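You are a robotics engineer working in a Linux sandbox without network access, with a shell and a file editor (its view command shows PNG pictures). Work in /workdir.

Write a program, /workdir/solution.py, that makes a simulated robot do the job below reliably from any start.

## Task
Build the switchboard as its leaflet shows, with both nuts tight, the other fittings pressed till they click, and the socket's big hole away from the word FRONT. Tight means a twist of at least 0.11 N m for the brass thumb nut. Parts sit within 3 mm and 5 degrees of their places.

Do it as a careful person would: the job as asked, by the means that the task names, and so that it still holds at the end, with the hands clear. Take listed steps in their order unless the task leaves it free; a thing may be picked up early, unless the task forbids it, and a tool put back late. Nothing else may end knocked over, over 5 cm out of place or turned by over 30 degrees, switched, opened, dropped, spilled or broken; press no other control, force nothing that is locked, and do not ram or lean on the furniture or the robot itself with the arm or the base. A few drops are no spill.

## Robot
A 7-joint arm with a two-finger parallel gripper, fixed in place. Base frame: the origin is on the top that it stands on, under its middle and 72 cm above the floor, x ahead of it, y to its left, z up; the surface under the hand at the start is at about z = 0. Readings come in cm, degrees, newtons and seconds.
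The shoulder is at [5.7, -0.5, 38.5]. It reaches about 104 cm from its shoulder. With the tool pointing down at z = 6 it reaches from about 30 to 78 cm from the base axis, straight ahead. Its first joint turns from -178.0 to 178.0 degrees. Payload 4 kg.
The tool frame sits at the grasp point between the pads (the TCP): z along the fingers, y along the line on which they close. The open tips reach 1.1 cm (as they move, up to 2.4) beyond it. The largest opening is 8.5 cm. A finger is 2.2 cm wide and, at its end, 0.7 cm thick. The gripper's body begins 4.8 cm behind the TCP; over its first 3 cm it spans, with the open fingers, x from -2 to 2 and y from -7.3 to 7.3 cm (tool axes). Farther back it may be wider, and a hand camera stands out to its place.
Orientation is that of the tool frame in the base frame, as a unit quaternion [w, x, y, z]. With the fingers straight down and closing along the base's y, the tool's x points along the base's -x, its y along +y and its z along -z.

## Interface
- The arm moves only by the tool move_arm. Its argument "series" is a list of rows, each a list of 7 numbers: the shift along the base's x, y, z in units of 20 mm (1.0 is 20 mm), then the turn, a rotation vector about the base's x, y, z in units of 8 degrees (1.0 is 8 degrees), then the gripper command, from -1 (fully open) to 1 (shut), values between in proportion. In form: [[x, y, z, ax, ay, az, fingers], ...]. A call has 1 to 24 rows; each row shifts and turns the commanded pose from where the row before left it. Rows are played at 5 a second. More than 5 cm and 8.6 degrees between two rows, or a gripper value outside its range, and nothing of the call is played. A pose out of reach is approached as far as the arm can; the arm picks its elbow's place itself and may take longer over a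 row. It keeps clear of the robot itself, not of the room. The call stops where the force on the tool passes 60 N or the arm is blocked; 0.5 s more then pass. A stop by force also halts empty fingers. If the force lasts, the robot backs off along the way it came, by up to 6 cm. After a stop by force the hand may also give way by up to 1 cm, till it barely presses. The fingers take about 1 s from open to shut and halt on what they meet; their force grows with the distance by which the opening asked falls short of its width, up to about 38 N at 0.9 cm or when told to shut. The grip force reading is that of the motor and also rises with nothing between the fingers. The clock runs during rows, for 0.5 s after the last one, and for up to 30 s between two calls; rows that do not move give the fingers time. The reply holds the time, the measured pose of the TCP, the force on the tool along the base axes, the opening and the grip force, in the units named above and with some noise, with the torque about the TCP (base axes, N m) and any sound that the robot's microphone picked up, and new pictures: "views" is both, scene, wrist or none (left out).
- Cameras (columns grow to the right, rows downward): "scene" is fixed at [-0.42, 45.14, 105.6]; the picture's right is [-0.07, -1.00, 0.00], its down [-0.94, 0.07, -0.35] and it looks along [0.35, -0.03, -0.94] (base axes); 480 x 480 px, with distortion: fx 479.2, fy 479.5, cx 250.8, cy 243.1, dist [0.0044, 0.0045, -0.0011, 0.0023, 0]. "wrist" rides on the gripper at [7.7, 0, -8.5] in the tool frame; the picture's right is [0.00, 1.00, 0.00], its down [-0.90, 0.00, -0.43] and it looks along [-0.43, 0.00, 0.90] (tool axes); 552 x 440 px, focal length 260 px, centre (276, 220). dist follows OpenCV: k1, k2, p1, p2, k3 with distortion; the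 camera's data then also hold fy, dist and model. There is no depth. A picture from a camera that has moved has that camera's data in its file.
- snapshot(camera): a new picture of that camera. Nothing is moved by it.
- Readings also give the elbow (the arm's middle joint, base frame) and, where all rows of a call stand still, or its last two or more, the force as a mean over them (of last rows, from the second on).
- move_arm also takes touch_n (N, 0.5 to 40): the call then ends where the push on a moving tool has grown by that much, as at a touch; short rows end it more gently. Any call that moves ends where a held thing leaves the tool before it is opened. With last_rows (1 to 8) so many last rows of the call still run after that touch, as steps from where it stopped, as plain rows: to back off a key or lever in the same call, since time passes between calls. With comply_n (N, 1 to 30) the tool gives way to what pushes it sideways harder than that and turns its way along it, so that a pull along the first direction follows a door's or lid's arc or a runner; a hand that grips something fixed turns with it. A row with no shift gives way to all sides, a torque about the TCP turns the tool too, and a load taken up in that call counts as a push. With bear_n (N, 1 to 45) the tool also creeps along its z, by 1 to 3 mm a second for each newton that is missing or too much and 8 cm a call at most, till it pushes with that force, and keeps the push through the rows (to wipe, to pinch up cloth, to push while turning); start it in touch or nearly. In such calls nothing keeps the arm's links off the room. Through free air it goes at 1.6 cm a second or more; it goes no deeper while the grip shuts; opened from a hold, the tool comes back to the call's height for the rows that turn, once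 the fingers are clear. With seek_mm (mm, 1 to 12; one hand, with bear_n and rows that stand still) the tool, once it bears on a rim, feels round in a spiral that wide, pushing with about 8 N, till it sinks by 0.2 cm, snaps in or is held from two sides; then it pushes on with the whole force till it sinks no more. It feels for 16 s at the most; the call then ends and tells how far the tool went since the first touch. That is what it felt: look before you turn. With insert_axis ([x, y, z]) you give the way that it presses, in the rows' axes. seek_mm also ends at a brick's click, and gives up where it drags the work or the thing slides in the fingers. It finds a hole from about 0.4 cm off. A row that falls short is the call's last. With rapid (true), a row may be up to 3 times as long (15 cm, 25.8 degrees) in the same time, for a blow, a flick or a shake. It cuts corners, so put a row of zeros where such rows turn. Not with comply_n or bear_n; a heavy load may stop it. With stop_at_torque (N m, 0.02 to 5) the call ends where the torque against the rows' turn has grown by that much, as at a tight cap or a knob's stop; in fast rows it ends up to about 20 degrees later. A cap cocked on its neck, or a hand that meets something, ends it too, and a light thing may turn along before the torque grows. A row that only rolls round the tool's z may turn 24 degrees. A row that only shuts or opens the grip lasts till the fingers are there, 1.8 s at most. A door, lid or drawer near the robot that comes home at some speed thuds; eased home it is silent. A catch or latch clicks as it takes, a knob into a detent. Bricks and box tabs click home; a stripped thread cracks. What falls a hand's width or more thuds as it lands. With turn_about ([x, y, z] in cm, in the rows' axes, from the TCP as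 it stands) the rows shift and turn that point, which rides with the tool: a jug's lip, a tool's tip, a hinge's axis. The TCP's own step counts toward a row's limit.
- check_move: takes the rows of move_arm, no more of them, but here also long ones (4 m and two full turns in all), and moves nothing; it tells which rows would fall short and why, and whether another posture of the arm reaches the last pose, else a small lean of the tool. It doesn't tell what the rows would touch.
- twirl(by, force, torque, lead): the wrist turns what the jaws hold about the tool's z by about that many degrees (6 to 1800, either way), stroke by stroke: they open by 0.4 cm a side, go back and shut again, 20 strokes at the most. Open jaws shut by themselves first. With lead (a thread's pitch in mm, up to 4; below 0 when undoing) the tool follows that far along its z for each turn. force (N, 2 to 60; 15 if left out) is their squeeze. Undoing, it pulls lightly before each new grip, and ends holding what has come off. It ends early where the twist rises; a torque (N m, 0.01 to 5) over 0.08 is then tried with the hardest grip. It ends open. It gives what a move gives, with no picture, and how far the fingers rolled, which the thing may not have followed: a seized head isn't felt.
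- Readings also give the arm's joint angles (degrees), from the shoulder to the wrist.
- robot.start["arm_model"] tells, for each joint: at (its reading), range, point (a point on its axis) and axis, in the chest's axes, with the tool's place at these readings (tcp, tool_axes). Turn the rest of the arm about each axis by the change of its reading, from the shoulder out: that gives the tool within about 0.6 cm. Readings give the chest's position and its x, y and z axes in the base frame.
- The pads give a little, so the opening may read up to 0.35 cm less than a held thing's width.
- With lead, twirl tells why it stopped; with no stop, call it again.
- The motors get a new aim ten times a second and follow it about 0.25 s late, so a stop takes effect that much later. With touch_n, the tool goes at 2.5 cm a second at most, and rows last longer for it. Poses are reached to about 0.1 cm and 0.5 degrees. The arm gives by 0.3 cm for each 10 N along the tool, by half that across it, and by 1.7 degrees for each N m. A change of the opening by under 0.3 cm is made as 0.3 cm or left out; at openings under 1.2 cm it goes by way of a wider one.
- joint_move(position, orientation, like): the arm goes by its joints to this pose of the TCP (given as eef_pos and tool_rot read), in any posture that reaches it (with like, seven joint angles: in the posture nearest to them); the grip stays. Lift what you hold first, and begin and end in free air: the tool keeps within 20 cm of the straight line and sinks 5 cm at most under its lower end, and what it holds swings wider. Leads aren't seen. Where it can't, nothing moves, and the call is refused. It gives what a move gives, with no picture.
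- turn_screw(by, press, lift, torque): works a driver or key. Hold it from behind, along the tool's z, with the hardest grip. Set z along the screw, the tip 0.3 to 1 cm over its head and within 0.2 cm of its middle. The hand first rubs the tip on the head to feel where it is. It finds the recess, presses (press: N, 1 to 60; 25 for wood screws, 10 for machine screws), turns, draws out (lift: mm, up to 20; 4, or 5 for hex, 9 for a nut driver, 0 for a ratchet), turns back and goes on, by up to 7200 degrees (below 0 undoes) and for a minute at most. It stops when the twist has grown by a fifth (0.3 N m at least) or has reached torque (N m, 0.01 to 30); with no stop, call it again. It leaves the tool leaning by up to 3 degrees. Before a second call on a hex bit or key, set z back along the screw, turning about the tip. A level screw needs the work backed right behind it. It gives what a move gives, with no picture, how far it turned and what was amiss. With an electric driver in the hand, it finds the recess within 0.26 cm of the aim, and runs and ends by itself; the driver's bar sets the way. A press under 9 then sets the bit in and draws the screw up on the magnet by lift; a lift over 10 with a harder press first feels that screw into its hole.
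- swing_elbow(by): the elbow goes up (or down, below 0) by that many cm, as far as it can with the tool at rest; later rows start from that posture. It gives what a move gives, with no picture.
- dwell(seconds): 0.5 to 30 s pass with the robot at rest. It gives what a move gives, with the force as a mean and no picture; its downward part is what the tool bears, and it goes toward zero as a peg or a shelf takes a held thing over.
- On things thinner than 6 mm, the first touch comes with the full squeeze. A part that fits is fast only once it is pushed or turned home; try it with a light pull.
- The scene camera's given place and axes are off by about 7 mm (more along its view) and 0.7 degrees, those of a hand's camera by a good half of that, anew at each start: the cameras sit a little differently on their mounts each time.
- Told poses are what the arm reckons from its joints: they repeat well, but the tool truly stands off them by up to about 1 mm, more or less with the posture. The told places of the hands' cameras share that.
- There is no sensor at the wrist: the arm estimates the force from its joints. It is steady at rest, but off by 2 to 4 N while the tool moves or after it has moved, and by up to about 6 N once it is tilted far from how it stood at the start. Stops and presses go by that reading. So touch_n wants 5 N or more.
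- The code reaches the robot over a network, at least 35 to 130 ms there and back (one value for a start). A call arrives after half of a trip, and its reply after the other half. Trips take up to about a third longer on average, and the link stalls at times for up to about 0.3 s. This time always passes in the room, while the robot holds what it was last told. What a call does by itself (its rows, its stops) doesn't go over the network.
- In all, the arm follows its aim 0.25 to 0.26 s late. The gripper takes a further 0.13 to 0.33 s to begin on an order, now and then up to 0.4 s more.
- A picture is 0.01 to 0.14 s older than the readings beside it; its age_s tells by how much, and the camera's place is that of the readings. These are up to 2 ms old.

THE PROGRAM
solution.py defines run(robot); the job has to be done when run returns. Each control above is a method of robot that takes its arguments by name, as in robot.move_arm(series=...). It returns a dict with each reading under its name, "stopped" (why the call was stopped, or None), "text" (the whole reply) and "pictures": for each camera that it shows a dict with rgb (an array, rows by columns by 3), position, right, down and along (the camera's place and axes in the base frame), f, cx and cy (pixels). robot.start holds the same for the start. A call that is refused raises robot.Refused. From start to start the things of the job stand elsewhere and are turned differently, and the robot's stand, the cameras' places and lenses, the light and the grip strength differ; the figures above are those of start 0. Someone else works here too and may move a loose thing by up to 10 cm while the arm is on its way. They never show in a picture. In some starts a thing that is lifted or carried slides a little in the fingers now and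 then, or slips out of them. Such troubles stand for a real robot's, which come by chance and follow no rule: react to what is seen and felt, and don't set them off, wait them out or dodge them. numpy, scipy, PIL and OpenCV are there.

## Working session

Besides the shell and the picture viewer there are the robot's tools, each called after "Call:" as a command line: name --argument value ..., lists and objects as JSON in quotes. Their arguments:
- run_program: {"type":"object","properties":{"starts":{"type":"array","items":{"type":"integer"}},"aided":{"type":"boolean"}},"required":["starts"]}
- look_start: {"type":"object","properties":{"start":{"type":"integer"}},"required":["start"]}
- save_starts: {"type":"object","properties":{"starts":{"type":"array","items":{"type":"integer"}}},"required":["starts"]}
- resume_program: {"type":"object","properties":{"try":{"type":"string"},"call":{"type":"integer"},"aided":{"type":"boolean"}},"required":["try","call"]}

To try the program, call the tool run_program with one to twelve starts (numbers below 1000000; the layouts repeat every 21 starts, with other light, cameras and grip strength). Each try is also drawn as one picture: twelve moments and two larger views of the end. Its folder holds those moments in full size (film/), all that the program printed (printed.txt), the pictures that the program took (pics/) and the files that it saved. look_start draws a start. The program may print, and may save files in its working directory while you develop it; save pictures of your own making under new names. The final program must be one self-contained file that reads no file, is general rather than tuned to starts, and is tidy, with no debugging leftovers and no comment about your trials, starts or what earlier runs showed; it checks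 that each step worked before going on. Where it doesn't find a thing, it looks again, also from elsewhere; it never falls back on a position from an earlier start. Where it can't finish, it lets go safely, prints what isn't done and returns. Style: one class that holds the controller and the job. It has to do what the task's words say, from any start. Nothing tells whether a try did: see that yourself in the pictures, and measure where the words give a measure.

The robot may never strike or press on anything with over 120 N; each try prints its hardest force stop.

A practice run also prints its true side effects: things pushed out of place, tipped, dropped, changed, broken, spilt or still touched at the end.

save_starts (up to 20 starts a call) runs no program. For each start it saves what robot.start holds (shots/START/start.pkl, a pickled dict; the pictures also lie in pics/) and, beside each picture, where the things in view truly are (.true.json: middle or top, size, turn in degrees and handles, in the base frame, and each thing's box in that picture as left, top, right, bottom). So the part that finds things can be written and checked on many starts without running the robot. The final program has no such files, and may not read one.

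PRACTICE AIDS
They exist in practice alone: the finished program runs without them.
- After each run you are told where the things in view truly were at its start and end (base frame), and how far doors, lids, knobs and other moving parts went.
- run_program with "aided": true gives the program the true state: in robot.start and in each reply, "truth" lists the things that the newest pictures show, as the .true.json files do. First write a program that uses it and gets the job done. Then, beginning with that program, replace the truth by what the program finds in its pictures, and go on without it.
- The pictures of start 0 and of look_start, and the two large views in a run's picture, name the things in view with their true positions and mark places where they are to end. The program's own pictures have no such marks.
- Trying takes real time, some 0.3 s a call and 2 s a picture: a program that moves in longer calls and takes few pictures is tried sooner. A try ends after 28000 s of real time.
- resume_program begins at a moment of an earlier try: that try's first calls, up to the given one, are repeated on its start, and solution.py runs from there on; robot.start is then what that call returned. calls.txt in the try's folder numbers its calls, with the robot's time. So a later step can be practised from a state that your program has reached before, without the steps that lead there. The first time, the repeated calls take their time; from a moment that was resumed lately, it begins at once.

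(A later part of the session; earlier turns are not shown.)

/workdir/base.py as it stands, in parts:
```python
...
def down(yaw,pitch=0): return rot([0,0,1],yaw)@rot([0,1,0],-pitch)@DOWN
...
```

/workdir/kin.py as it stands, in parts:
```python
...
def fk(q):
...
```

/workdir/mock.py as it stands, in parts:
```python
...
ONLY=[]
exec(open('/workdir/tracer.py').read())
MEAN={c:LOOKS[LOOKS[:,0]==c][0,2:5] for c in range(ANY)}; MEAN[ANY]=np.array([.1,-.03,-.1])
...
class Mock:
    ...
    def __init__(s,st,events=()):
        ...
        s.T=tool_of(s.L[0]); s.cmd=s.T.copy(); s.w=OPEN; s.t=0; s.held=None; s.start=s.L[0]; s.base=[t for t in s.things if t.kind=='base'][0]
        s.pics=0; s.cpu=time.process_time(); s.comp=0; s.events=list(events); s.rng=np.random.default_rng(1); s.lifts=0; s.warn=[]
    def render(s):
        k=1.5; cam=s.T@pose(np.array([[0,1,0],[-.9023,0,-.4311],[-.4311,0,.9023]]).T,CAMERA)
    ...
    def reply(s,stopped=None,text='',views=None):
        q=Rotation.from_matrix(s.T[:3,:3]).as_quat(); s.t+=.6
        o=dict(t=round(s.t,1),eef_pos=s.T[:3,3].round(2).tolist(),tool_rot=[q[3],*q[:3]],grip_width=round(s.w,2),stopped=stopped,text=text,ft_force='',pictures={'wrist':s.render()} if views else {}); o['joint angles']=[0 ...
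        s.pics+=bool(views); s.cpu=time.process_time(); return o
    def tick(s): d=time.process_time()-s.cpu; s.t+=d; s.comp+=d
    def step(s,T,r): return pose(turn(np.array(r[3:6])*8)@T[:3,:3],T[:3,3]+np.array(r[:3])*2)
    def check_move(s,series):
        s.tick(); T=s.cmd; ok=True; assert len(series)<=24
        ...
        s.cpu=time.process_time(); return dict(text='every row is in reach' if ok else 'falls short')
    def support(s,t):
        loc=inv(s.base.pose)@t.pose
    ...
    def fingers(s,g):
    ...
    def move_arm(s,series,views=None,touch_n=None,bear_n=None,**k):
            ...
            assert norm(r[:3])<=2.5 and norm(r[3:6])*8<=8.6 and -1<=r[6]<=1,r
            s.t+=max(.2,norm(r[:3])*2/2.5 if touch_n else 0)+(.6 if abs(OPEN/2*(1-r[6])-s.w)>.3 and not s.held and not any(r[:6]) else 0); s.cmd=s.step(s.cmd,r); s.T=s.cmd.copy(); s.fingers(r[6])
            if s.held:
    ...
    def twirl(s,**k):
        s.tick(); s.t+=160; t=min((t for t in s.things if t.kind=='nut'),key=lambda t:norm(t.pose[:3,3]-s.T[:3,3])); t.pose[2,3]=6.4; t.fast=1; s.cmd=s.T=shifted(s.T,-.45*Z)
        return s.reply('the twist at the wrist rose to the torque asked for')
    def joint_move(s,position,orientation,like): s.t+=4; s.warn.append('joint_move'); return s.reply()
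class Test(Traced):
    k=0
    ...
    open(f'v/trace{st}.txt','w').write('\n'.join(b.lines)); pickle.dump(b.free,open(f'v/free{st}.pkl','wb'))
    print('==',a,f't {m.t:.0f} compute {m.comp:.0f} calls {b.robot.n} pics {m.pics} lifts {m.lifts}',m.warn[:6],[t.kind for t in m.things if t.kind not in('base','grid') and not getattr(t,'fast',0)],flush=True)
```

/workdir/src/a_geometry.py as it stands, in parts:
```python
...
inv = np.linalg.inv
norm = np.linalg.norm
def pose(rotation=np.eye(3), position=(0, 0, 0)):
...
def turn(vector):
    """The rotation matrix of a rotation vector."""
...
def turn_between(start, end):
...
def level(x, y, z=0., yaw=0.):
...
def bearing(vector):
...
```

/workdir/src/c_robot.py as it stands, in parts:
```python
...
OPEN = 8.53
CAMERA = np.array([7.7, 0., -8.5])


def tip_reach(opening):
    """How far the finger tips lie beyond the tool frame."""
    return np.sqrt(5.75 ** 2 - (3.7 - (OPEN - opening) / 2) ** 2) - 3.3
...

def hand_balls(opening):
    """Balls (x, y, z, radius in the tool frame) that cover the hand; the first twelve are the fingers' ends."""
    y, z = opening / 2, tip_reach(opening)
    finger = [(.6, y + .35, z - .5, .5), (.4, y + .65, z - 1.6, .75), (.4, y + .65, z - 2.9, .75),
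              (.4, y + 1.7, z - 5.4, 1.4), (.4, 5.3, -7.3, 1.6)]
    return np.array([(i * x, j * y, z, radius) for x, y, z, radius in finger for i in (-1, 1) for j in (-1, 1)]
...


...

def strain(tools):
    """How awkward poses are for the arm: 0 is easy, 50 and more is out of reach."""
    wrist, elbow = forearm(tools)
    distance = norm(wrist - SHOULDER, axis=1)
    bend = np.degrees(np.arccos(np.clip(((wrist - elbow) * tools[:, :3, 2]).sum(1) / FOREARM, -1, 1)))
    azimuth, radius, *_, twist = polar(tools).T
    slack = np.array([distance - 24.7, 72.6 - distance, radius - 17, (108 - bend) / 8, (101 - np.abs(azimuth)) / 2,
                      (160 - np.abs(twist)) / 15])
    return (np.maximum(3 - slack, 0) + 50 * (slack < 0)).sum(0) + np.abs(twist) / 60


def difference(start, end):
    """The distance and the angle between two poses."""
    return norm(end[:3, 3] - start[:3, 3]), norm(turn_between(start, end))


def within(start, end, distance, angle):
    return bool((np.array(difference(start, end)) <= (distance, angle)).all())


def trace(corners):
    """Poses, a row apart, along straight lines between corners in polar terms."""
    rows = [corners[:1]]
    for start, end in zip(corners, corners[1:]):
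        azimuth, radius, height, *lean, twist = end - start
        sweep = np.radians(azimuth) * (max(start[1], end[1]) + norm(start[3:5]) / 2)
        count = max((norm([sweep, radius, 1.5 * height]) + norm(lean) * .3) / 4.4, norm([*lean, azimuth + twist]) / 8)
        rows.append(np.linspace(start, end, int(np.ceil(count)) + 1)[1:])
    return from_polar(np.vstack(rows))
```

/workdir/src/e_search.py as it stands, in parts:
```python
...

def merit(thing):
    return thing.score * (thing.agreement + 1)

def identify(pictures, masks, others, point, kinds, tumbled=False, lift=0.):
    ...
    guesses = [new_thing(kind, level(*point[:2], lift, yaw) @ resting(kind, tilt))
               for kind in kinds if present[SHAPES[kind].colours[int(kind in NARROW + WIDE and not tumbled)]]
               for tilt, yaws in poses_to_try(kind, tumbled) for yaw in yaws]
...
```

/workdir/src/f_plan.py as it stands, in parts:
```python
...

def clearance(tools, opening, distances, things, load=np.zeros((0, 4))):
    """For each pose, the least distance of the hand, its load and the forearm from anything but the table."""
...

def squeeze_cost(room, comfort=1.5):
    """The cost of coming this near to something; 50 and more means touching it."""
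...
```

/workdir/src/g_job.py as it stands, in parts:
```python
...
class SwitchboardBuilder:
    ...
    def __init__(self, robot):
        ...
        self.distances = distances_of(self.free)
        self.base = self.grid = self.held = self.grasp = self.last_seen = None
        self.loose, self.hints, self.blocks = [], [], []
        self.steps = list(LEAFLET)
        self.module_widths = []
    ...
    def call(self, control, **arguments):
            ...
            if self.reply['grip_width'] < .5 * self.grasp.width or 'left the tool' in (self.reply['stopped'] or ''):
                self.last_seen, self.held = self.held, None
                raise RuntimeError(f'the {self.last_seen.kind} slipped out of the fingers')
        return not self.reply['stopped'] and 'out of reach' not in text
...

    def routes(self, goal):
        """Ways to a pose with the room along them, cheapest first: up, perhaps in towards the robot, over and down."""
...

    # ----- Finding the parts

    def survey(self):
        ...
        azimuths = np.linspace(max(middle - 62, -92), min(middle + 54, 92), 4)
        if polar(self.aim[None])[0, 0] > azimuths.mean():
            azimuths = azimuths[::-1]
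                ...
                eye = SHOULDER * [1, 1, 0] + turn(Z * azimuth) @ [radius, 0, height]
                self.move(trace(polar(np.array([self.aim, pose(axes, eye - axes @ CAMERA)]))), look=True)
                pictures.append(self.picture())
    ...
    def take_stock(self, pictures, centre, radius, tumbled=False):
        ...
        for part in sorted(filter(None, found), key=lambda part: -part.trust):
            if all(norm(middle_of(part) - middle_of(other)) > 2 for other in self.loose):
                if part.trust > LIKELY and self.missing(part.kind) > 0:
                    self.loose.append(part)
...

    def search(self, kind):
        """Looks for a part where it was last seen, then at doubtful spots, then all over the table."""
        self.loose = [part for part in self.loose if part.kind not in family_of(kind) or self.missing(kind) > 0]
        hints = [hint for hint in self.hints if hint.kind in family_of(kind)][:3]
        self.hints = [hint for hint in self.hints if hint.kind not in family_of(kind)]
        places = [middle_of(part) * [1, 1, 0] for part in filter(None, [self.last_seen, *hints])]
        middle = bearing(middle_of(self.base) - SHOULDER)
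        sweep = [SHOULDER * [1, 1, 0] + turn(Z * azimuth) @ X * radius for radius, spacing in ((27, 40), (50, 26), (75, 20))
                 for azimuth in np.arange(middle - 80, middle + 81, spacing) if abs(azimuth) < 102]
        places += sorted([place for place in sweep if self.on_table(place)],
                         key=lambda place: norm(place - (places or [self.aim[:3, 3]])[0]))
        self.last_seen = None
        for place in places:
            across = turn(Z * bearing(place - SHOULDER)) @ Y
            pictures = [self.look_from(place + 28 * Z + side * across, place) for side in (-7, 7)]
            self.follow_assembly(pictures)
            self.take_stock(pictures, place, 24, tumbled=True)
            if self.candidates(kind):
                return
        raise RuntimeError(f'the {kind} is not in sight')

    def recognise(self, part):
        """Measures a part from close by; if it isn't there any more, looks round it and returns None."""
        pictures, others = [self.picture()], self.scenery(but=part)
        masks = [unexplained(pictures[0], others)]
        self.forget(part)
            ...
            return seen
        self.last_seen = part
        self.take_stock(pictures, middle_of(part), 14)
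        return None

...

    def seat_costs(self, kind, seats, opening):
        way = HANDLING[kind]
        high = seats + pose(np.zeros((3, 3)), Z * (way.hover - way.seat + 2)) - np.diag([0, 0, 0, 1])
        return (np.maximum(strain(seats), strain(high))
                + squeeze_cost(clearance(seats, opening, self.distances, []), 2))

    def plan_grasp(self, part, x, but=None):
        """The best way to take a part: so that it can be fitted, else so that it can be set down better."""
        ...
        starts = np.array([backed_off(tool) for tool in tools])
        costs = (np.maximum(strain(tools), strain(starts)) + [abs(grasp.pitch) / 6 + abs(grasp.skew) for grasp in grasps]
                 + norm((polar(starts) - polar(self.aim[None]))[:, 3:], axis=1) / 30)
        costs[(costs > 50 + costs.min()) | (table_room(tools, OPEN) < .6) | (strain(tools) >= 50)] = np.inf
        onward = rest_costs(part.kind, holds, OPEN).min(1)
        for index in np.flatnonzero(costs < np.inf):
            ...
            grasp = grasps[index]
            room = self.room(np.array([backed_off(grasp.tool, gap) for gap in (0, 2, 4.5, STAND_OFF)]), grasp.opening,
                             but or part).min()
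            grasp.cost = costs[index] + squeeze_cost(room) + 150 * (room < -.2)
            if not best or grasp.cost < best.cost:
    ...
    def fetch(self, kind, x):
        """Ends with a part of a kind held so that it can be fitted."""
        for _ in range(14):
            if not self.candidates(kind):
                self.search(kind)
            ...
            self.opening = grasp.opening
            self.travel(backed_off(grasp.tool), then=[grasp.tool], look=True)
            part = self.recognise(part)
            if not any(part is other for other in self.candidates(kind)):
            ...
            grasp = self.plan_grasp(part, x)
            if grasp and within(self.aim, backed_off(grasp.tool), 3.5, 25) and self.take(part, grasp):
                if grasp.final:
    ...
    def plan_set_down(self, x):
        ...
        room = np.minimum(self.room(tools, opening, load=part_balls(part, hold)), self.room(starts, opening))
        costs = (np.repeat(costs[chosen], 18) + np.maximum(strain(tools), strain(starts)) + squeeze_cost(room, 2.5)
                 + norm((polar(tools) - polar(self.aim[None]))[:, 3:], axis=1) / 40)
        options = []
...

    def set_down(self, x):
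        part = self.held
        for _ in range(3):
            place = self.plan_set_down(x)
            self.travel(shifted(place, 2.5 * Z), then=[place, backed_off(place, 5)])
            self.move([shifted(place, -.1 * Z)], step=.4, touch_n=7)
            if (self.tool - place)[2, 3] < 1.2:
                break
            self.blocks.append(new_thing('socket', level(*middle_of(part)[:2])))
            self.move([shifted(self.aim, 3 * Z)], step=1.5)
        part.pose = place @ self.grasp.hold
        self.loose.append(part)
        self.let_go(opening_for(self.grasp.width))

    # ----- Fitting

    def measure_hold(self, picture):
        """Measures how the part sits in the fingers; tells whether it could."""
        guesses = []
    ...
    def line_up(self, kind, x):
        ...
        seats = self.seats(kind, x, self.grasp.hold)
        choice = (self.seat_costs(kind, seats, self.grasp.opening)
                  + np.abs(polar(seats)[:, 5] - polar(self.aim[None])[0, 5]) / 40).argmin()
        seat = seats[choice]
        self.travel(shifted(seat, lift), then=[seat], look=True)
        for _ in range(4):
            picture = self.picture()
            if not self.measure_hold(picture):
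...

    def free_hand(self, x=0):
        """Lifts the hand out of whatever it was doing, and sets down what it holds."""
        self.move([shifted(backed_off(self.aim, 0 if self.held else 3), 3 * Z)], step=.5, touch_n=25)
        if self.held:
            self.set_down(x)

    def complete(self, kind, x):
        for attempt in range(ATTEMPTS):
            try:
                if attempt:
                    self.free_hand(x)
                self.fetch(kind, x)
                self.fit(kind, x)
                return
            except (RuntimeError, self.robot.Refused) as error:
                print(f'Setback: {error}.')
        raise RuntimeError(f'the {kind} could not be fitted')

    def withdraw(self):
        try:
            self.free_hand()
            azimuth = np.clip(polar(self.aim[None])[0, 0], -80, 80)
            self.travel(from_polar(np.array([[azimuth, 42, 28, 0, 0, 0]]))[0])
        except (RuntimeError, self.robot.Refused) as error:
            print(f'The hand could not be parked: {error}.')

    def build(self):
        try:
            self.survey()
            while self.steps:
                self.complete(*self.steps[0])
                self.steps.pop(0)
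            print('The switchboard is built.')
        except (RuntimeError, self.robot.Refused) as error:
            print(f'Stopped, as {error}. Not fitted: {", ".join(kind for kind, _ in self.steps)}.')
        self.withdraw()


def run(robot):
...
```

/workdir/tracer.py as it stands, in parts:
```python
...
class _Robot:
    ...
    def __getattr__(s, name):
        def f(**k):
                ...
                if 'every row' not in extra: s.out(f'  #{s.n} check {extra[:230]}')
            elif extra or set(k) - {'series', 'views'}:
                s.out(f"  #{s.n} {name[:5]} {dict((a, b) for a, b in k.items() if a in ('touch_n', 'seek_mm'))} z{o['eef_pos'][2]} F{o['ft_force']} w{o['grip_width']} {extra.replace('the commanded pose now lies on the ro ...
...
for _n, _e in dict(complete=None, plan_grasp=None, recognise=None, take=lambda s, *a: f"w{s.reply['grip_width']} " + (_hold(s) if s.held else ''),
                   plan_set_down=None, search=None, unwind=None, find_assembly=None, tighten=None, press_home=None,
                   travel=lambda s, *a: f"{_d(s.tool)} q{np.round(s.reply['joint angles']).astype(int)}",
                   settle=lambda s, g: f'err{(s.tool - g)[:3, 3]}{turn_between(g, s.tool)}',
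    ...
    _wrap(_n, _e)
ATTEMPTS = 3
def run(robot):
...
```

View /workdir/runs/019_start0/film.png

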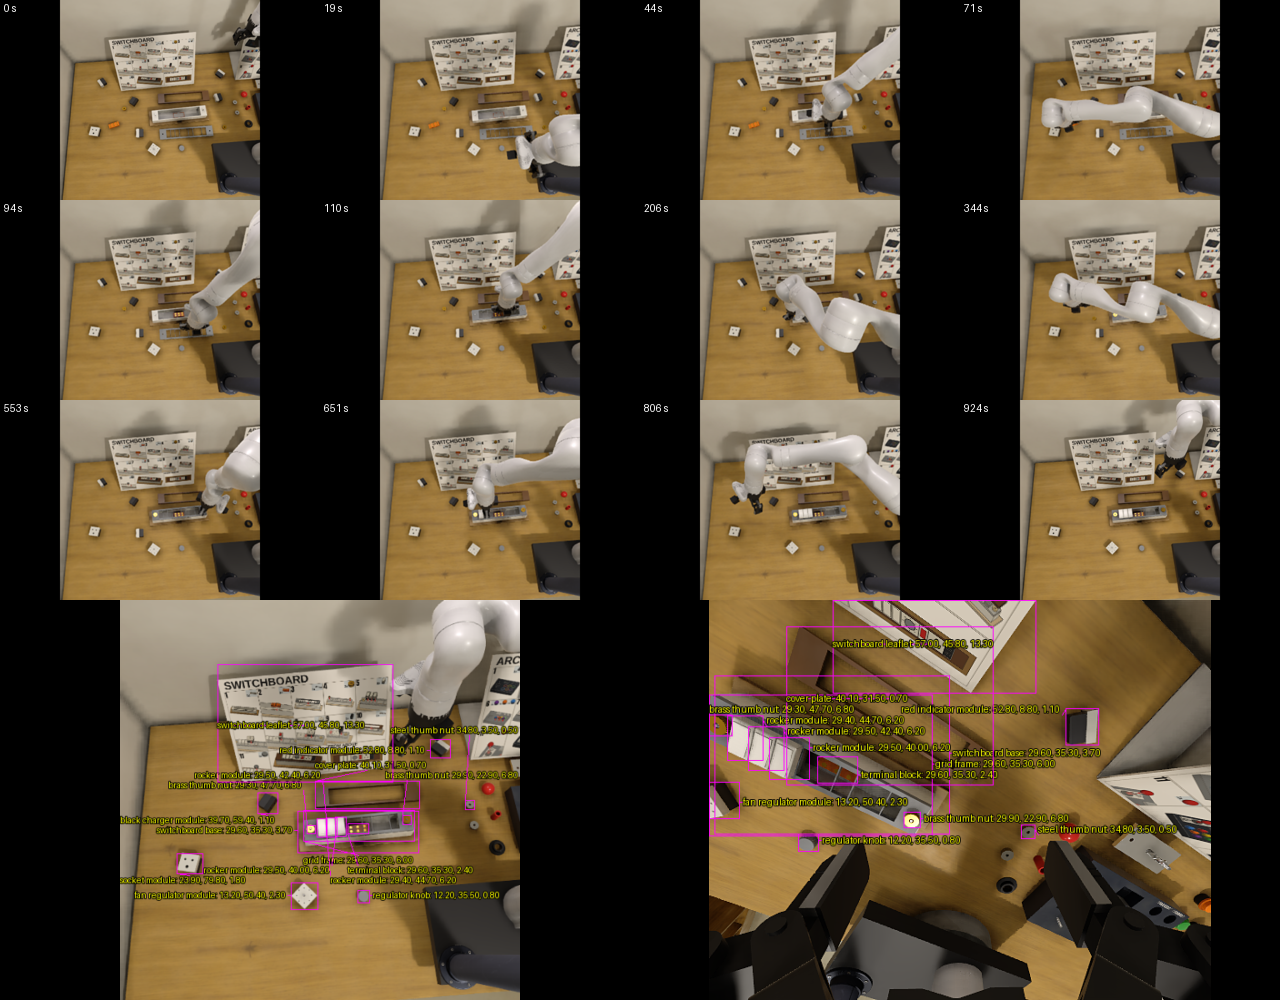

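```bash
cd /workdir && cp -r src src_019 && python3 - <<'EOF'
import re
def sub(f,a,b,n=1):
    s=open(f).read(); assert s.count(a)>=1,(f,a); open(f,'w').write(s.replace(a,b) if n==0 else s.replace(a,b,n))
def between(f,a,b,new):
    s=open(f).read(); i=s.index(a); j=s.index(b,i); open(f,'w').write(s[:i]+new+s[j:])
c='src/c_robot.py'
sub(c,"""CAMERA = np.array([7.7, 0., -8.5])
""","""CAMERA = np.array([7.7, 0., -8.5])
STAND = np.array([(-20., -12., 5.8), (11.3, 20.3, 8.8)])
JOINT_AXES = (Z, Y, -Z, Y, -Z, Y, -Z)
LINK_LENGTHS = (0, UPPER_ARM, 0, FOREARM, 0, HAND, 0)
""")
sub(c,"\n\n\n\ndef hand_balls","\n\n\ndef hand_balls")
between(c,"def strain(tools):","def difference(",'''def strain(tools):
    """How awkward poses are for the arm: 0 is easy, 50 and more is out of reach."""
    wrist, elbow = forearm(tools)
    distance = norm(wrist - SHOULDER, axis=1)
    bend = np.degrees(np.arccos(np.clip(((wrist - elbow) * tools[:, :3, 2]).sum(1) / FOREARM, -1, 1)))
    azimuth, radius, *_, twist = polar(tools).T
    ahead = ((elbow - SHOULDER) * (wrist - SHOULDER))[:, :2].sum(1) / radius
    slack = np.array([distance - 24.7, 72.6 - distance, (radius - 17) / 3, ahead / 3, (108 - bend) / 8,
                      (101 - np.abs(azimuth)) / 2, (160 - np.abs(twist)) / 15])
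    return (np.maximum(3 - slack, 0) + 50 * (slack < 0)).sum(0) + np.abs(twist) / 60


def links(joints):
    """The places and axes of the joints at some angles, and the pose of the arm's end."""
    frame, places, axes = pose(position=SHOULDER), [], []
    for angle, axis, length in zip(joints, JOINT_AXES, LINK_LENGTHS):
        places.append(frame[:3, 3])
        axes.append(frame[:3, :3] @ axis)
        frame = frame @ pose(turn(axis * angle)) @ pose(position=Z * length)
    return np.array(places), np.array(axes), frame


def postures(joints, path):
    """The joints' angles and places along a path, for an arm that follows it by the smallest steps."""
    angles, spots = [], []
    for goal in path @ inv(path[0]) @ links(joints)[2]:
        for _ in range(2):
            places, axes, end = links(joints)
            slope = np.c_[np.cross(axes, end[:3, 3] - places) / 100, axes]
            miss = np.r_[np.degrees((goal - end)[:3, 3] / 100), turn_between(end, goal)]
            joints = joints + slope @ np.linalg.solve(slope.T @ slope + 1e-5 * np.eye(6), miss)
        angles.append(joints)
        spots.append(places)
    return np.array(angles), np.array(spots)


''')
f='src/f_plan.py'
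between(f,"def clearance(","def squeeze_cost(",'''def stand_room(points):
    """The distance from each point to the plate of the robot's stand, less the margin that the robot keeps."""
    outside = np.maximum(STAND[0] - points, points - STAND[1])
    return norm(np.maximum(outside, 0), axis=-1) + np.minimum(outside.max(-1), 0) - 1.4


def clearance(tools, opening, distances, things, load=np.zeros((0, 4))):
    """For each pose, the least distance of the hand, its load and the forearm from anything but the table."""
    balls = np.vstack([hand_balls(opening), load])
    wrist, elbow = forearm(tools)
    points = np.hstack([carried(tools, balls[:, :3]), *[(wrist + (elbow - wrist) * k)[:, None] for k in (.2, .4, .6)]])
    radii = np.r_[balls[:, 3], 4.7, 4.7, 4.7]
    return np.minimum(room_at(points, distances, things) - radii, 3 * (stand_room(points) - radii)).min(1)


def posture_cost(joints, path, distances):
    """The cost of what the arm's joints do along a path; 50 and more means that it twists up or touches something."""
    angles, places = postures(joints, path)
    elbows = np.array([places[:, 2] + (places[:, 4] - places[:, 2]) * k for k in (0, .25, .5)])
    room = np.minimum(room_at(elbows, distances, []), elbows[..., 2]).min(0) - 6
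    excess = np.abs(angles) - np.maximum((125, 122, 110, 146, 125, 116, 168), np.abs(joints) + 5)
    return squeeze_cost(room - min(room[0] - 1, 0), 3).max() + 60 * (excess > 0).any() + np.maximum(excess + 15, 0)[:, ::2].max()


''')
e='src/e_search.py'
sub(e,"int(kind in NARROW + WIDE and not tumbled)","int(kind in NARROW + WIDE)")

g='src/g_job.py'
sub(g,"""        self.base = self.grid = self.held = self.grasp = self.last_seen = None
        self.loose, self.hints, self.blocks = [], [], []
""","""        self.base = self.grid = self.held = self.grasp = self.lost = None
        self.loose, self.hints, self.decoys, self.blocks = [], [], [], []
        self.refused = np.zeros((0, 4, 4))
""")
sub(g,"""                self.last_seen, self.held = self.held, None
                raise RuntimeError(f'the {self.last_seen.kind} slipped out of the fingers')""",
"""                self.lost, self.held = self.held, None
                raise RuntimeError(f'the {self.lost.kind} slipped out of the fingers')""")
between(g,"    def routes(self, goal):","    # ----- Finding the parts",'''    def effort(self, tools):
        """The strain of some poses, raised near those that have turned out to be out of reach."""
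        apart = norm((tools[:, None] - self.refused) * [1.6, 1.6, 1.6, .25], axis=(2, 3))
        return strain(tools) + 80 * np.exp(-apart).sum(1)

    def whereabouts(self):
        """The aim in polar terms, with the twist counted as far round as the joints have gone."""
        here, joints = polar(self.aim[None])[0], self.reply['joint angles']
        here[5] += 360 * round((joints[4] + joints[6] - here[5]) / 360)
        return here

    def routes(self, goal, then):
        """Ways to a pose with the room along them, cheapest first: up, perhaps in towards the robot, over and down."""
        ends = np.array([self.whereabouts(), polar(goal[None])[0]])
        load = part_balls(self.held, self.grasp.hold) if self.held else np.zeros((0, 4))
        opening = self.grasp.width if self.held else max(self.opening, self.reply['grip_width'])
        pulls = [(0, 0), (0, -10), (0, -22), (9, -14), (-9, -14), (0, 8)]
        highest, options, routes = ends[:, 2].max(), [], []
        for floor, rise, *pair in product((0, highest), (0, 3, 6, 10, 16, 24), pulls, pulls):
            tops = ends.copy()
            tops[:, 2] = np.minimum(np.maximum(ends[:, 2], floor) + rise, max(highest, 36))
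            corners = np.array([ends[0], tops[0], *(tops + np.c_[pair, np.zeros((2, 4))]), tops[1], ends[1]])
            options.append((norm(np.diff(corners[:, :3], axis=0), axis=1).sum() / 4, corners))
        for length, corners in sorted(options, key=lambda option: option[0]):
            if len(routes) > 2 and length > routes[0][0] + 4:
                break
            path = trace(corners)
            lowest = np.minimum(table_room(path, opening), carried(path, load[:, :3])[..., 2].min(1, initial=99))
            room = np.minimum(self.room(path, opening, load=load), lowest + .5)
            away = norm(path[:, None, :3, 3] - path[[0, -1], :3, 3], axis=2)
            lack = np.minimum((room[[0, -1]] + .25 * away).min(1), 2.5) - room
            cost = length + 10 * (np.maximum(lack, 0) ** 2).sum() + 100 * (strain(path[1:]) >= 50).sum()
            routes = sorted(routes + [(cost, path, room)], key=lambda route: route[0])
        rated = []
        for cost, path, room in routes[:16]:
            if len(rated) < 3 or cost < min(route[0] for route in rated):
                extra = posture_cost(self.reply['joint angles'], np.array([*path, *then]), self.distances)
                rated += [(cost + extra, path, room)] * bool(extra < 50 and cost < routes[0][0] + 40)
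        return [route[1:] for route in sorted(rated, key=lambda route: route[0])]

    def raise_elbow(self):
        """Brings the elbow back up when it has drifted aside, unless that would straighten the wrist."""
        (wrist,), (elbow,) = forearm(self.aim[None])
        side = np.cross(Z, wrist - SHOULDER)
        bend = np.cross(wrist - elbow, self.aim[:3, 2]) @ side / norm(side) / FOREARM
        if self.reply['elbow'][2] < elbow[2] - 2 and bend * np.sign(self.reply['joint angles'][5]) > .25:
            self.call('swing_elbow', by=40)

    def travel(self, goal, then=(), look=False):
        """Goes round the obstacles to a pose from which some further poses are in reach; tells whether there is a way."""
        self.raise_elbow()
        for path, room in self.routes(goal, then)[:3]:
            if self.in_reach([*path, *then]):
                if not self.move(path, np.where(room < 1.5, 2.5, 4.9), look=look):
                    raise RuntimeError('the arm was stopped on its way')
                return True
        self.refused = np.array([*self.refused, [goal, *then][bool(then)]])
        return False

    def look_from(self, eye, point, heading=None):
        """Takes a picture of a point from as near to an eye's place, and to a heading, as there is room."""
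        tools, costs = [], []
        inward = (SHOULDER - point) * [1, 1, 0] / norm((SHOULDER - point)[:2])
        for turned, pitch, rise, pull in product(range(0, 360, 30), (0, 20, 40, 60), (0, 7, 15), (0, 8, 18, 30, -10)):
            axes = tool_axes(turned, pitch)
            place = eye + Z * rise + inward * pull
            ray = (point - place) @ axes
            if ray[2] > 0 and -.55 < ray[0] / ray[2] < .1 and abs(ray[1]) < .6 * ray[2]:
                tools.append(pose(axes, place - axes @ CAMERA))
                costs.append(rise + 1.5 * abs(pull) + (0 if heading is None else abs(wrap(turned - heading)) / 8))
        tools = np.array(tools)
        costs += (squeeze_cost(np.minimum(self.room(tools, OPEN), tools[:, 2, 3] - 9), 3)
                  + norm((polar(tools) - self.whereabouts())[:, 3:], axis=1) / 40)
        self.opening = OPEN
        for _ in range(8):
            if self.travel(tools[(costs + self.effort(tools)).argmin()], look=True):
                return self.picture()
        raise RuntimeError('a view is out of reach')

''')
sub(g,"if polar(self.aim[None])[0, 0] > azimuths.mean():","if self.whereabouts()[0] > azimuths.mean():")
sub(g,"self.move(trace(polar(np.array([self.aim, pose(axes, eye - axes @ CAMERA)]))), look=True)",
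      "goal = polar(pose(axes, eye - axes @ CAMERA)[None])[0]\n                self.move(trace(np.array([self.whereabouts(), goal])), look=True)")
sub(g,"""            if all(norm(middle_of(part) - middle_of(other)) > 2 for other in self.loose):
                if part.trust > LIKELY and self.missing(part.kind) > 0:""",
"""            if not stands_at(self.loose, part) and (part.trust > SURE or not stands_at(self.decoys, part)):
                if part.trust > LIKELY and self.missing(part.kind) > 0:""")
sub(e,"def merit(thing):",'''def stands_at(things, thing):
    """Whether one of some things stands where this one does."""
    return any(norm(middle_of(thing) - middle_of(other)) < 2 for other in things)


def merit(thing):''')
between(g,"    def search(self, kind):","    def recognise(",'''    def search(self, kind):
        """Looks for a part where it was lost, then at doubtful spots, then all over the table."""
        family = family_of(kind)
        if self.missing(kind) <= 0:
            self.hints = [part for part in self.loose if part.kind in family] + self.hints
            self.loose = [part for part in self.loose if part.kind not in family]
        leads = [*filter(None, [self.lost]), *[hint for hint in self.hints if hint.kind in family][:3]]
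        self.lost, self.hints = None, [hint for hint in self.hints if hint.kind not in family]
        places = [middle_of(part) * [1, 1, 0] for part in leads]
        middle, first = bearing(middle_of(self.base) - SHOULDER), [*places, self.aim[:3, 3]][0]
        sweep = [SHOULDER * [1, 1, 0] + turn(Z * azimuth) @ X * radius
                 for radius, spacing in ((24, 40), (50, 26), (75, 20))
                 for azimuth in np.arange(middle - 80, middle + 81, spacing) if abs(azimuth) < 102]
        missing = self.missing(kind)
        for place in places + sorted(filter(self.on_table, sweep), key=lambda place: norm(place - first)):
            across = turn(Z * bearing(place - SHOULDER)) @ Y
            pictures = [self.look_from(place + 28 * Z + side * across, place) for side in (-7, 7)]
            self.follow_assembly(pictures)
            self.take_stock(pictures, place, 24, tumbled=True)
            if self.missing(kind) < missing and self.candidates(kind):
                return
        if not self.candidates(kind):
            raise RuntimeError(f'the {kind} is not in sight')

''')
sub(g,"""        self.last_seen = part
        self.take_stock(pictures, middle_of(part), 14)
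        return None""","""        self.decoys.append(part)
        missing = self.missing(part.kind)
        self.take_stock(pictures, middle_of(part), 14)
        self.lost = part if self.missing(part.kind) == missing else None
        return None""")
between(g,"    def seat_costs(","    def plan_grasp(",'''    def seat_costs(self, kind, seats, opening):
        way = HANDLING[kind]
        high = level(0, 0, way.hover - way.seat + 2) @ seats
        return (np.maximum(self.effort(seats), strain(high))
                + squeeze_cost(clearance(seats, opening, self.distances, []), 2))

''')
sub(g,"""        costs = (np.maximum(strain(tools), strain(starts)) + [abs(grasp.pitch) / 6 + abs(grasp.skew) for grasp in grasps]
                 + norm((polar(starts) - polar(self.aim[None]))[:, 3:], axis=1) / 30)
        costs[(costs > 50 + costs.min()) | (table_room(tools, OPEN) < .6) | (strain(tools) >= 50)] = np.inf
""","""        costs = np.maximum(self.effort(tools), strain(starts))
        costs[(costs >= 50) | (table_room(tools, OPEN) < .6)] = np.inf
        costs += ([abs(grasp.pitch) / 6 + abs(grasp.skew) for grasp in grasps]
                  + norm((polar(starts) - self.whereabouts())[:, 3:], axis=1) / 30)
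""")
sub(g,"def plan_grasp(self, part, x, but=None):","def plan_grasp(self, part, x):")
sub(g,"""            room = self.room(np.array([backed_off(grasp.tool, gap) for gap in (0, 2, 4.5, STAND_OFF)]), grasp.opening,
                             but or part).min()
""","""            approach = np.array([backed_off(grasp.tool, gap) for gap in (0, 2, 4.5, STAND_OFF)])
            room = self.room(approach, grasp.opening, part).min()
""")
sub(g,"""        for _ in range(14):
            if not self.candidates(kind):""","""        for _ in range(24):
            if self.lost or not self.candidates(kind):""")
sub(g,"""            self.travel(backed_off(grasp.tool), then=[grasp.tool], look=True)
            part = self.recognise(part)""","""            if not self.travel(backed_off(grasp.tool), then=[grasp.tool], look=True):
                continue
            part = self.recognise(part)""")
sub(g,"if grasp and within(self.aim, backed_off(grasp.tool), 3.5, 25) and self.take(part, grasp):",
"""near = grasp and within(self.aim, backed_off(grasp.tool), 3.5, 25)
            if near and self.in_reach([backed_off(grasp.tool, 5), grasp.tool]) and self.take(part, grasp):""")
sub(g,"""        costs = (np.repeat(costs[chosen], 18) + np.maximum(strain(tools), strain(starts)) + squeeze_cost(room, 2.5)
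                 + norm((polar(tools) - polar(self.aim[None]))[:, 3:], axis=1) / 40)""",
"""        costs = (np.repeat(costs[chosen], 18) + np.maximum(self.effort(tools), strain(starts)) + squeeze_cost(room, 2.5)
                 + norm((polar(tools) - self.whereabouts())[:, 3:], axis=1) / 40)""")
between(g,"    def set_down(self, x):","    # ----- Fitting",'''    def set_down(self, x):
        """Sets the held part down on the table, and notes where it stands."""
        part = self.held
        for _ in range(12):
            place = self.plan_set_down(x)
            if not self.travel(shifted(place, 2.5 * Z), then=[place, backed_off(place, 5)]):
                continue
            self.move([shifted(place, -.1 * Z)], step=.4, touch_n=7)
            if (self.tool - place)[2, 3] < 1.2:
                part.pose = place @ self.grasp.hold
                self.loose.append(part)
                self.let_go(opening_for(self.grasp.width))
                return
            self.blocks.append(new_thing('socket', level(*middle_of(part)[:2])))
            self.move([shifted(self.aim, 3 * Z)], step=1.5)
        raise RuntimeError(f'there is no place to set the {part.kind} down')

''')
sub(g,"""        choice = (self.seat_costs(kind, seats, self.grasp.opening)
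                  + np.abs(polar(seats)[:, 5] - polar(self.aim[None])[0, 5]) / 40).argmin()
        seat = seats[choice]
        self.travel(shifted(seat, lift), then=[seat], look=True)
        for _ in range(4):""","""        for _ in seats:
            seat = seats[(self.seat_costs(kind, seats, self.grasp.opening)
                          + np.abs(polar(seats)[:, 5] - self.whereabouts()[5]) / 40).argmin()]
            if self.travel(shifted(seat, lift), then=[seat], look=True):
                break
        else:
            raise RuntimeError(f'the place of the {kind} is out of reach')
        for _ in range(4):""")
sub(g,"""            else:
                self.travel(shifted(seat, lift), then=[seat], look=True)
        raise""","""            elif not self.travel(shifted(seat, lift), then=[seat], look=True):
                break
        raise""")
sub(g,"self.last_seen = part\n            raise","self.lost = part\n            raise")
between(g,"    def free_hand(self, x=0):","    def build(self):",'''    def free_hand(self, x=0):
        """Lifts the hand out of whatever it was doing, and sets down what it holds."""
        if self.aim[2, 3] < 13:
            self.move([shifted(backed_off(self.aim, 0 if self.held else 3), 3 * Z)], step=.5, touch_n=25)
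        if self.held:
            self.set_down(x)

    def complete(self, kind, x):
        """Fetches and fits one part, beginning again after each setback."""
        for attempt in range(ATTEMPTS):
            if attempt % 3 == 0:
                self.refused = self.refused[:0]
            try:
                if attempt:
                    self.free_hand(x)
                self.fetch(kind, x)
                self.fit(kind, x)
                return
            except (RuntimeError, self.robot.Refused) as error:
                print(f'Setback: {error}.')
        raise RuntimeError(f'the {kind} could not be fitted')

    def withdraw(self):
        """Leaves the hand empty and clear of the work."""
        try:
            self.free_hand()
        except (RuntimeError, self.robot.Refused) as error:
            print(f'Setback: {error}.')
        if self.held:
            self.held = None
            self.move([shifted(self.aim, -Z * self.aim[2, 3])], step=.5, touch_n=7)
            self.let_go(opening_for(self.grasp.width))
        azimuth = np.clip(self.whereabouts()[0], -80, 80)
        for place in from_polar(np.array([[azimuth, radius, 28, 0, 0, 0] for radius in (42, 36, 50)])):
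            if self.travel(place):
                return

''')
t='tracer.py'
sub(t,"unwind=None, ","")
sub(t,"elif extra or set(k) - {'series', 'views'}:","elif name == 'swing_elbow': s.out(f\"  #{s.n} swing q{np.round(o['joint angles']).astype(int)}\")\n            elif extra or set(k) - {'series', 'views'}:")
sub(t,"travel=lambda s, *a: f\"{_d(s.tool)} q","travel=lambda s, *a: f\"{_d(a[0])} q")
m='mock.py'
sub(m,"s.warn=[]\n","s.warn=[]; s.q=np.array(s.L[0]['joint angles']); s.refusals=0; s.swings=0\n")
sub(m,"o['joint angles']=[0]","o['joint angles']=s.q.round(1).tolist(); o['elbow']=links(s.q)[0][2]")
between(m,"    def check_move(s,series):","    def support(",'''    def arm(s,q,A,B):
        n=1+int(max(np.array(difference(A,B))/(5,9))); r=turn_between(A,B)
        Q,P=postures(q,np.array([pose(turn(r*k/n)@A[:3,:3],A[:3,3]+(B-A)[:3,3]*k/n) for k in range(n+1)]))
        bad=(np.abs(Q)>(175,126,175,145.5,175,117,175)).any() or not 24.3<norm(B[:3,3]-HAND*B[:3,2]-SHOULDER)<73.3
        hb=hand_balls(s.w); body=(stand_room(apply(B,hb[:,:3]))-hb[:,3]).min()<-.1 or stand_room(P[-1,2])<6
        return Q[-1],'joint at its end' if bad else 'body' if body else ''
    def check_move(s,series):
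        s.tick(); T=s.cmd; q=s.q; why=''; assert len(series)<=24
        for r in series: B=s.step(T,r); q,w=s.arm(q,T,B); why=why or w; T=B
        s.cpu=time.process_time(); s.refusals+=bool(why); return dict(text='falls short '+why if why else 'every row is in reach')
    def swing_elbow(s,by):
        s.tick(); s.t+=.7; s.swings+=1
        for _ in range(150):
            P,A,E=links(s.q); J=np.c_[np.cross(A,E[:3,3]-P)/100,A].T; n=np.linalg.svd(J)[2][-1]; g=np.cross(A[:2],P[2]-P[:2])[:,2]@n[:2]
            if abs(g)<2 : break
            q=s.q+np.sign(g)*n; e=links(q)[2]; s.q=postures(q,np.array([e,E]))[0][-1]
        return s.reply()
''')
sub(m,"s.cmd=s.step(s.cmd,r); s.T=s.cmd.copy(); s.fingers(r[6])","B=s.step(s.cmd,r); s.q,w=s.arm(s.q,s.T,B); s.cmd=B; s.T=s.cmd.copy(); s.fingers(r[6])\n            if w: s.warn.append(w)")
sub(m,"s.cmd=s.T=shifted(s.T,-.45*Z)","s.T=shifted(s.T,-.45*Z); d=s.rng.uniform(-200,0)-s.q[4]-s.q[6]; path=np.array([s.T@level(0,0,0,-a) for a in np.linspace(0,d,30)]); s.q=postures(s.q,path)[0][-1]; s.cmd=s.T=path[-1]")
sub(m,"lifts {m.lifts}'","lifts {m.lifts} refusals {m.refusals} noway {sum(\"travel() -> False\" in l for l in b.lines)} swings {m.swings}'")
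EOF
python3 - <<'EOF'
import sys; sys.path.insert(0,'/workdir')
from kin import *
for q in ([-30.29, 44.86, -60.61, 89.14, 40.77, 70.18, 142.68],[10,50,20,100,-30,20,40]):
    print(fk(np.array(q))[0][:3],links(q)[2][:3],sep='\n')
EOF
(python3 mock.py 1 3 7 > v/m1.txt 2>&1 &) ; python3 mock.py 12 42 6; sleep 20; cat v/m1.txt
```

```text
[[-1.   -0.    0.   54.3 ]
 [-0.    1.    0.    3.01]
 [-0.    0.   -1.   27.6 ]]
[[ 1.    0.    0.   55.28]
 [ 0.   -1.    0.    3.05]
 [ 0.   -0.   -1.   26.81]]
[[ 0.95  0.18  0.24 61.53]
 [ 0.21 -0.97 -0.1  -5.26]
 [ 0.21  0.14 -0.97  9.5 ]]
[[-0.95 -0.18  0.24 61.24]
 [-0.21  0.97 -0.1  -5.36]
 [-0.21 -0.14 -0.97  9.82]]
The switchboard is built.
== 12 t 1055 compute 148 calls 351 pics 44 lifts 21 refusals 0 noway 11 swings 24 [] []
Still running in the background as job /tmp/bash_jobs.1000/9a68f6a1aa6e (pid 4302).
```

```bash
cd /workdir && sleep 45; cat /tmp/bash_jobs.1000/9a68f6a1aa6e/stdout | tail -5; cat v/m1.txt; ps aux | grep mock | head; grep -B2 "travel() -> False" v/trace12.txt | cut -c1-200 | head -50
```

```text
[[-0.95 -0.18  0.24 61.24]
 [-0.21  0.97 -0.1  -5.36]
 [-0.21 -0.14 -0.97  9.82]]
The switchboard is built.
== 12 t 1055 compute 148 calls 351 pics 44 lifts 21 refusals 0 noway 11 swings 24 [] []
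Setback: there is no place to set the nut down.
Setback: there is no place to set the nut down.
Setback: there is no place to set the nut down.
Setback: there is no place to set the nut down.
Setback: there is no place to set the nut down.
Setback: there is no place to set the nut down.
Setback: there is no place to set the nut down.
Setback: there is no place to set the nut down.
Stopped, as the nut could not be fitted. Not fitted: nut, rocker, rocker, rocker, regulator, indicator, socket, charger, cover, knob.
Setback: there is no place to set the nut down.
== 1 t 751 compute 336 calls 461 pics 19 lifts 4 refusals 290 noway 108 swings 91 ['joint at its end', 'hit [13.98 12.12  5.79] -0.3', 'joint at its end', 'hit [13.98 12.12  6.29] -0.6', 'joint at its end', 'hit [13.98 12.12  6.79] -1.4'] ['nut', 'rocker', 'rocker', 'rocker', 'regulator', 'indicator', 'socket', 'charger', 'cover', 'knob']
agent     4331  0.0  0.0   4320  2612 ?        S    10:51   0:00 grep mock
#115 t532 plan_set_down(-9.4) -> P[36.5  31.82  3.53][-71.  -3. -88.] 
  #116 swing q[-29  59  -3  98  11  39   6]
#116 t534 travel() -> False P[36.5  31.82  6.03][-71.  -3. -88.] q[-29  59  -3  98  11  39   6]
#116 t534 plan_set_down(-9.4) -> P[  7.01 -34.15   3.53][ -68.   20. -107.] 
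  #117 swing q[-29  59  -3  98  11  39   6]
#117 t542 travel() -> False P[  7.01 -34.15   6.03][ -68.   20. -107.] q[-29  59  -3  98  11  39   6]
--
#180 t672 take() -> True w4.48 [-2.91  0.    2.41] rot[54.17 -0.   -0.  ]
#180 t672 plan_set_down(-4.7) -> P[  7.02 -34.15   3.54][ -68.   21. -107.] 
#180 t672 travel() -> False P[  7.02 -34.15   6.04][ -68.   21. -107.] q[-71  70  -8 125   2  -1 -31]
#180 t672 plan_set_down(-4.7) -> P[36.57 32.27  3.54][ -68.   19. -106.] 
#180 t672 travel() -> False P[36.57 32.27  6.04][ -68.   19. -106.] q[-71  70  -8 125   2  -1 -31]
#180 t672 plan_set_down(-4.7) -> P[19.6  47.15  3.54][70. -9. 82.] 
#180 t672 travel() -> False P[19.6  47.15  6.04][70. -9. 82.] q[-71  70  -8 125   2  -1 -31]
#180 t672 plan_set_down(-4.7) -> P[ 43.65 -22.5    3.54][ 67. -25.  70.] 
#180 t672 travel() -> False P[ 43.65 -22.5    6.04][ 67. -25.  70.] q[-71  70  -8 125   2  -1 -31]
--
#196 t726 take() -> True w4.48 [-2.7   0.    2.89] rot[51.05  0.   -0.  ]
#196 t726 plan_set_down(-4.7) -> P[32.23 47.17  3.72][-59. -22. -70.] 
#196 t726 travel() -> False P[32.23 47.17  6.22][-59. -22. -70.] q[  34   76  -28   88   31    9 -141]
--
===== ('cover', 0) t=933.2
#301 t933 plan_grasp() -> grasp[  4.  34.   2.   8.  -0. -93.] fin1 p-8 sk0 w5.8 c76 
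#301 t933 travel() -> False P[40.21  5.79  9.22][  8.  -0. -91.] q[-43  91 -21 122 -30 -31 -20]
#301 t933 plan_grasp() -> grasp[19. 36.  2. -8.  2. 73.] fin1 p-8 sk0 w5.8 c80 
#301 t933 travel() -> False P[40.17  8.1   9.22][-8.  3. 71.] q[-43  91 -21 122 -30 -31 -20]
#301 t933 plan_grasp() -> grasp[  19.   36.    2.   -8.    2. -107.] fin1 p8 sk0 w5.8 c125 
#301 t933 travel() -> False P[40.17  8.1   9.22][  -8.    3. -109.] q[-43  91 -21 122 -30 -31 -20]
#301 t933 plan_grasp() -> grasp[ 4. 34.  2.  8. -0. 87.] fin1 p8 sk0 w5.8 c130 
#301 t933 travel() -> False P[40.21  5.79  9.22][ 8. -0. 89.] q[-43  91 -21 122 -30 -31 -20]
```

```bash
cd /workdir && kill -- -$(cat /tmp/bash_jobs.1000/9a68f6a1aa6e/pid); pkill -f mock.py; cat >> tracer.py <<'EOF'
_pc, _why = posture_cost, []
def posture_cost(joints, path, distances):
    c = _pc(joints, path, distances)
    if c >= 50:
        A, P = postures(joints, path); E = np.array([P[:, 2] + (P[:, 4] - P[:, 2]) * k for k in (0, .25, .5)]); r = np.minimum(room_at(E, distances, []), E[..., 2]).min(0) - 6
        _why.append(f'c{c:.0f} max{np.abs(A).max(0).astype(int)} end{A[-1].astype(int)} room{r.min():.0f}@{r.argmin()}/{len(r)} elbow{P[r.argmin(), 2].round()}')
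    return c
_routes = SwitchboardBuilder.routes
def _r(s, goal, then):
    _why.clear(); t = _time.process_time(); r = _routes(s, goal, then); t = _time.process_time() - t
    if not r or t > 1: s.say(f'  routes {len(r)} {t:.1f}s {_why[:1]}')
    return r
Traced.routes = _r
EOF
sed -i 's/^ATTEMPTS = 3$/ATTEMPTS = 3/' tracer.py; sed -i 's/^class Test(Traced):/ATTEMPTS=2\nclass Test(Traced):/' mock.py
(timeout 280 python3 mock.py 1 > v/m1.txt 2>&1 &) ; timeout 280 python3 mock.py 12; cat v/m1.txt; grep -A1 "  routes" v/trace12.txt | cut -c1-220 | grep -v "^--" | head -60; grep -v "^    " v/trace1.txt | sed -n '/nut., 12/,$p' | head -40 | cut -c1-200
```

```text
The switchboard is built.
== 12 t 1055 compute 148 calls 351 pics 44 lifts 21 refusals 0 noway 11 swings 24 [] []
  routes 3 2.0s []
#43 t101 travel() -> True P[33.93 35.73  5.26][ 1. 24. -2.] q[48 66 -6 80  6 58 -6]
  routes 3 1.1s []
#56 t122 travel() -> True P[30.84  1.36 11.21][ 0.  8. -1.] q[  3  43   0 137   0   7   0]
  routes 3 1.4s []
#110 t525 travel() -> True P[ 44.08 -20.5    9.26][-4. 16. 14.] q[-28  56  -4  94  10  46   6]
  routes 0 6.4s []
#116 t533 travel() -> False P[36.5  31.82  6.03][-71.  -3. -88.] q[-29  59  -3  98  11  39   6]
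  routes 0 4.0s []
#117 t541 travel() -> False P[  7.01 -34.15   6.03][ -68.   20. -107.] q[-29  59  -3  98  11  39   6]
  routes 4 4.3s []
#120 t557 travel() -> True P[ 43.65 -22.5    6.03][ 67. -25.  70.] q[-95  96 -34 125  55 -48  55]
  routes 3 4.1s []
#136 t589 travel() -> True P[30.23 12.81 14.15][-0.  0. 64.] q[ 10  39 -24 139  73  15 -10]
  routes 1 2.0s []
#153 t620 travel() -> True P[19.73 46.93  5.95][70. -9. 83.] q[ 20  92 -38 105  82 -33  20]
  routes 8 1.4s []
#158 t631 travel() -> True P[19.07 48.08 11.65][ 0. -0. 45.] q[ 57  60 -29  95  45  36   9]
  routes 0 1.4s []
#180 t670 travel() -> False P[  7.02 -34.15   6.04][ -68.   21. -107.] q[-71  70  -8 125   2  -1 -31]
  routes 0 4.9s []
#180 t670 travel() -> False P[36.57 32.27  6.04][ -68.   19. -106.] q[-71  70  -8 125   2  -1 -31]
  routes 0 5.0s []
#180 t670 travel() -> False P[19.6  47.15  6.04][70. -9. 82.] q[-71  70  -8 125   2  -1 -31]
  routes 0 3.2s []
#180 t670 travel() -> False P[ 43.65 -22.5    6.04][ 67. -25.  70.] q[-71  70  -8 125   2  -1 -31]
  routes 4 5.0s []
#184 t703 travel() -> True P[24.98 35.49  6.04][ -51.   49. -134.] q[ 106   92   35   88   16   56 -144]
  routes 10 1.7s []
#191 t718 travel() -> True P[36.69 43.5   8.97][  22.  -10. -114.] q[  30   72  -29   94   32   10 -140]
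  routes 0 1.9s []
#196 t725 travel() -> False P[32.23 47.17  6.22][-59. -22. -70.] q[  34   76  -28   88   31    9 -141]
  routes 3 3.6s []
#214 t767 travel() -> True P[30.36  8.45 14.28][  -7.    3. -116.] q[ 23  55  -2 140 -40 -16 -74]
  routes 3 3.7s []
#263 t860 travel() -> True P[30.75 -2.85 14.37][ 14.   7. -64.] q[-32  80 -19 133 -13 -25 -49]
  routes 5 2.8s []
#272 t880 travel() -> True P[47.67 45.1   8.48][  32.   -6. -101.] q[ 39  94 -13  52 -40  29 -71]
  routes 3 3.1s []
#295 t924 travel() -> True P[30.88 -6.23 14.28][  7.   3. -65.] q[-42  86 -22 127 -33 -32 -21]
  routes 0 1.6s []
#301 t933 travel() -> False P[40.21  5.79  9.22][  8.  -0. -91.] q[-43  91 -21 122 -30 -31 -20]
  routes 0 4.2s []
#301 t933 travel() -> False P[40.17  8.1   9.22][-8.  3. 71.] q[-43  91 -21 122 -30 -31 -20]
  routes 0 2.4s []
#301 t933 travel() -> False P[40.17  8.1   9.22][  -8.    3. -109.] q[-43  91 -21 122 -30 -31 -20]
  routes 0 5.3s []
#301 t933 travel() -> False P[40.21  5.79  9.22][ 8. -0. 89.] q[-43  91 -21 122 -30 -31 -20]
  routes 1 6.4s []
#304 t963 travel() -> True P[40.04 14.14  4.88][ -42.   51. -141.] q[  35   92   18  101 -121  -44   -2]
  routes 3 6.8s []
#313 t988 travel() -> True P[37.38 38.58  4.54][ -64.   16. -104.] q[  67   96   32   74 -103  -36   16]
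  routes 3 1.1s []
#319 t1000 travel() -> True P[39.23 37.91  9.22][  7.   3. -64.] q[ 60  93  25  73 -68  35 -16]
  routes 16 3.5s []
#328 t1018 travel() -> True P[30.53  3.87 12.09][-8.  2. 73.] q[ 29  92  13 121  12 -30  53]
  routes 13 1.4s []
#343 t1043 travel() -> True P[30.6   5.1  12.92][-6.  6. 43.] q[ 21  93   5 115   0 -22  41]
===== ('nut', 12.4) t=281.0
  #64 swing q[ 66  47  10  97 -12  37 -90]
#66 t286 travel() -> True P[19.29 12.77 17.38][ -10.   17. -150.] q[  84   36   34  141  -18   25 -126]
  #67 swing q[  79   34   26  141   -7   24 -138]
#70 t298 travel() -> True P[11.07 17.85 24.38][ 10.  18. 152.] q[ 19  26 -53 137  11  43 129]
#70 t298 follow_assembly([2]) -> True base[31.15 30.05  3.7 ] y-88.0 up1.00 ag0.87 tr1.26 grid[31.23 30.03  6.  ] y-88.3 up1.00 ag0.84 tr1.52
#70 t298 take_stock([2], [13.3  12.06  0.  ], 24) -> None 
#70 t298 search(nut) -> None 
#70 t298 plan_grasp() -> grasp[ 30.  24.   3.  12.  21. 149.] fin0 p24 sk0 w2.1 c116 
  #71 swing q[ 31  21 -36 137   0  42 143]
#73 t304 travel() -> True P[16.76 12.1   9.18][ 11.  21. 152.] q[ 17  53 -16 143   8   7 143]
#73 t304 recognise() -> nut[13.43 12.12  0.45] y-0.3 up1.00 ag0.80 tr1.40 
#73 t304 plan_grasp() -> grasp[ 30.  24.   3.  12.  21. 149.] fin0 p24 sk0 w2.1 c116 
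  #76 move_ {'touch_n': 10} z2.79 F w3.68 
#78 t311 take() -> True w2.04 [-0.63 -0.    2.77] rot[23.3 -0.  -0. ]
#78 t311 plan_set_down(12.4) -> P[16.78 28.    2.79][ 22.  10. 114.] 
  #79 check falls short joint at its end
  #80 check falls short joint at its end
  #81 check falls short joint at its end
#81 t311 travel() -> False P[16.78 28.    5.29][ 22.  10. 114.] q[ 22  62 -13 145   7  -6 142]
#81 t311 plan_set_down(12.4) -> P[15.24 49.24  2.79][ 22.  10. 114.] 
  #82 check falls short joint at its end
  #83 check falls short joint at its end
  #84 check falls short joint at its end
#84 t311 travel() -> False P[15.24 49.24  5.29][ 22.  10. 114.] q[ 22  62 -13 145   7  -6 142]
#84 t311 plan_set_down(12.4) -> P[16.26 38.09  2.79][  3. -24.   7.] 
  #85 check falls short joint at its end
  #86 check falls short joint at its end
  #87 check falls short joint at its end
#87 t311 travel() -> False P[16.26 38.09  5.29][  3. -24.   7.] q[ 22  62 -13 145   7  -6 142]
#87 t311 plan_set_down(12.4) -> P[ 6.42 30.36  2.79][ 14.  20. 145.] 
  #88 check falls short joint at its end
  #89 check falls short joint at its end
  #90 check falls short joint at its end
#90 t311 travel() -> False P[ 6.42 30.36  5.29][ 14.  20. 145.] q[ 22  62 -13 145   7  -6 142]
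#90 t311 plan_set_down(12.4) -> P[55.29  4.55  2.79][-13. -20. -33.] 
  #91 check falls short joint at its end
  #92 check falls short joint at its end
#92 t311 travel() -> False P[55.29  4.55  5.29][-13. -20. -33.] q[ 22  62 -13 145   7  -6 142]
#92 t311 plan_set_down(12.4) -> P[38.22 55.81  2.79][ -0. -24.  -0.] 
```

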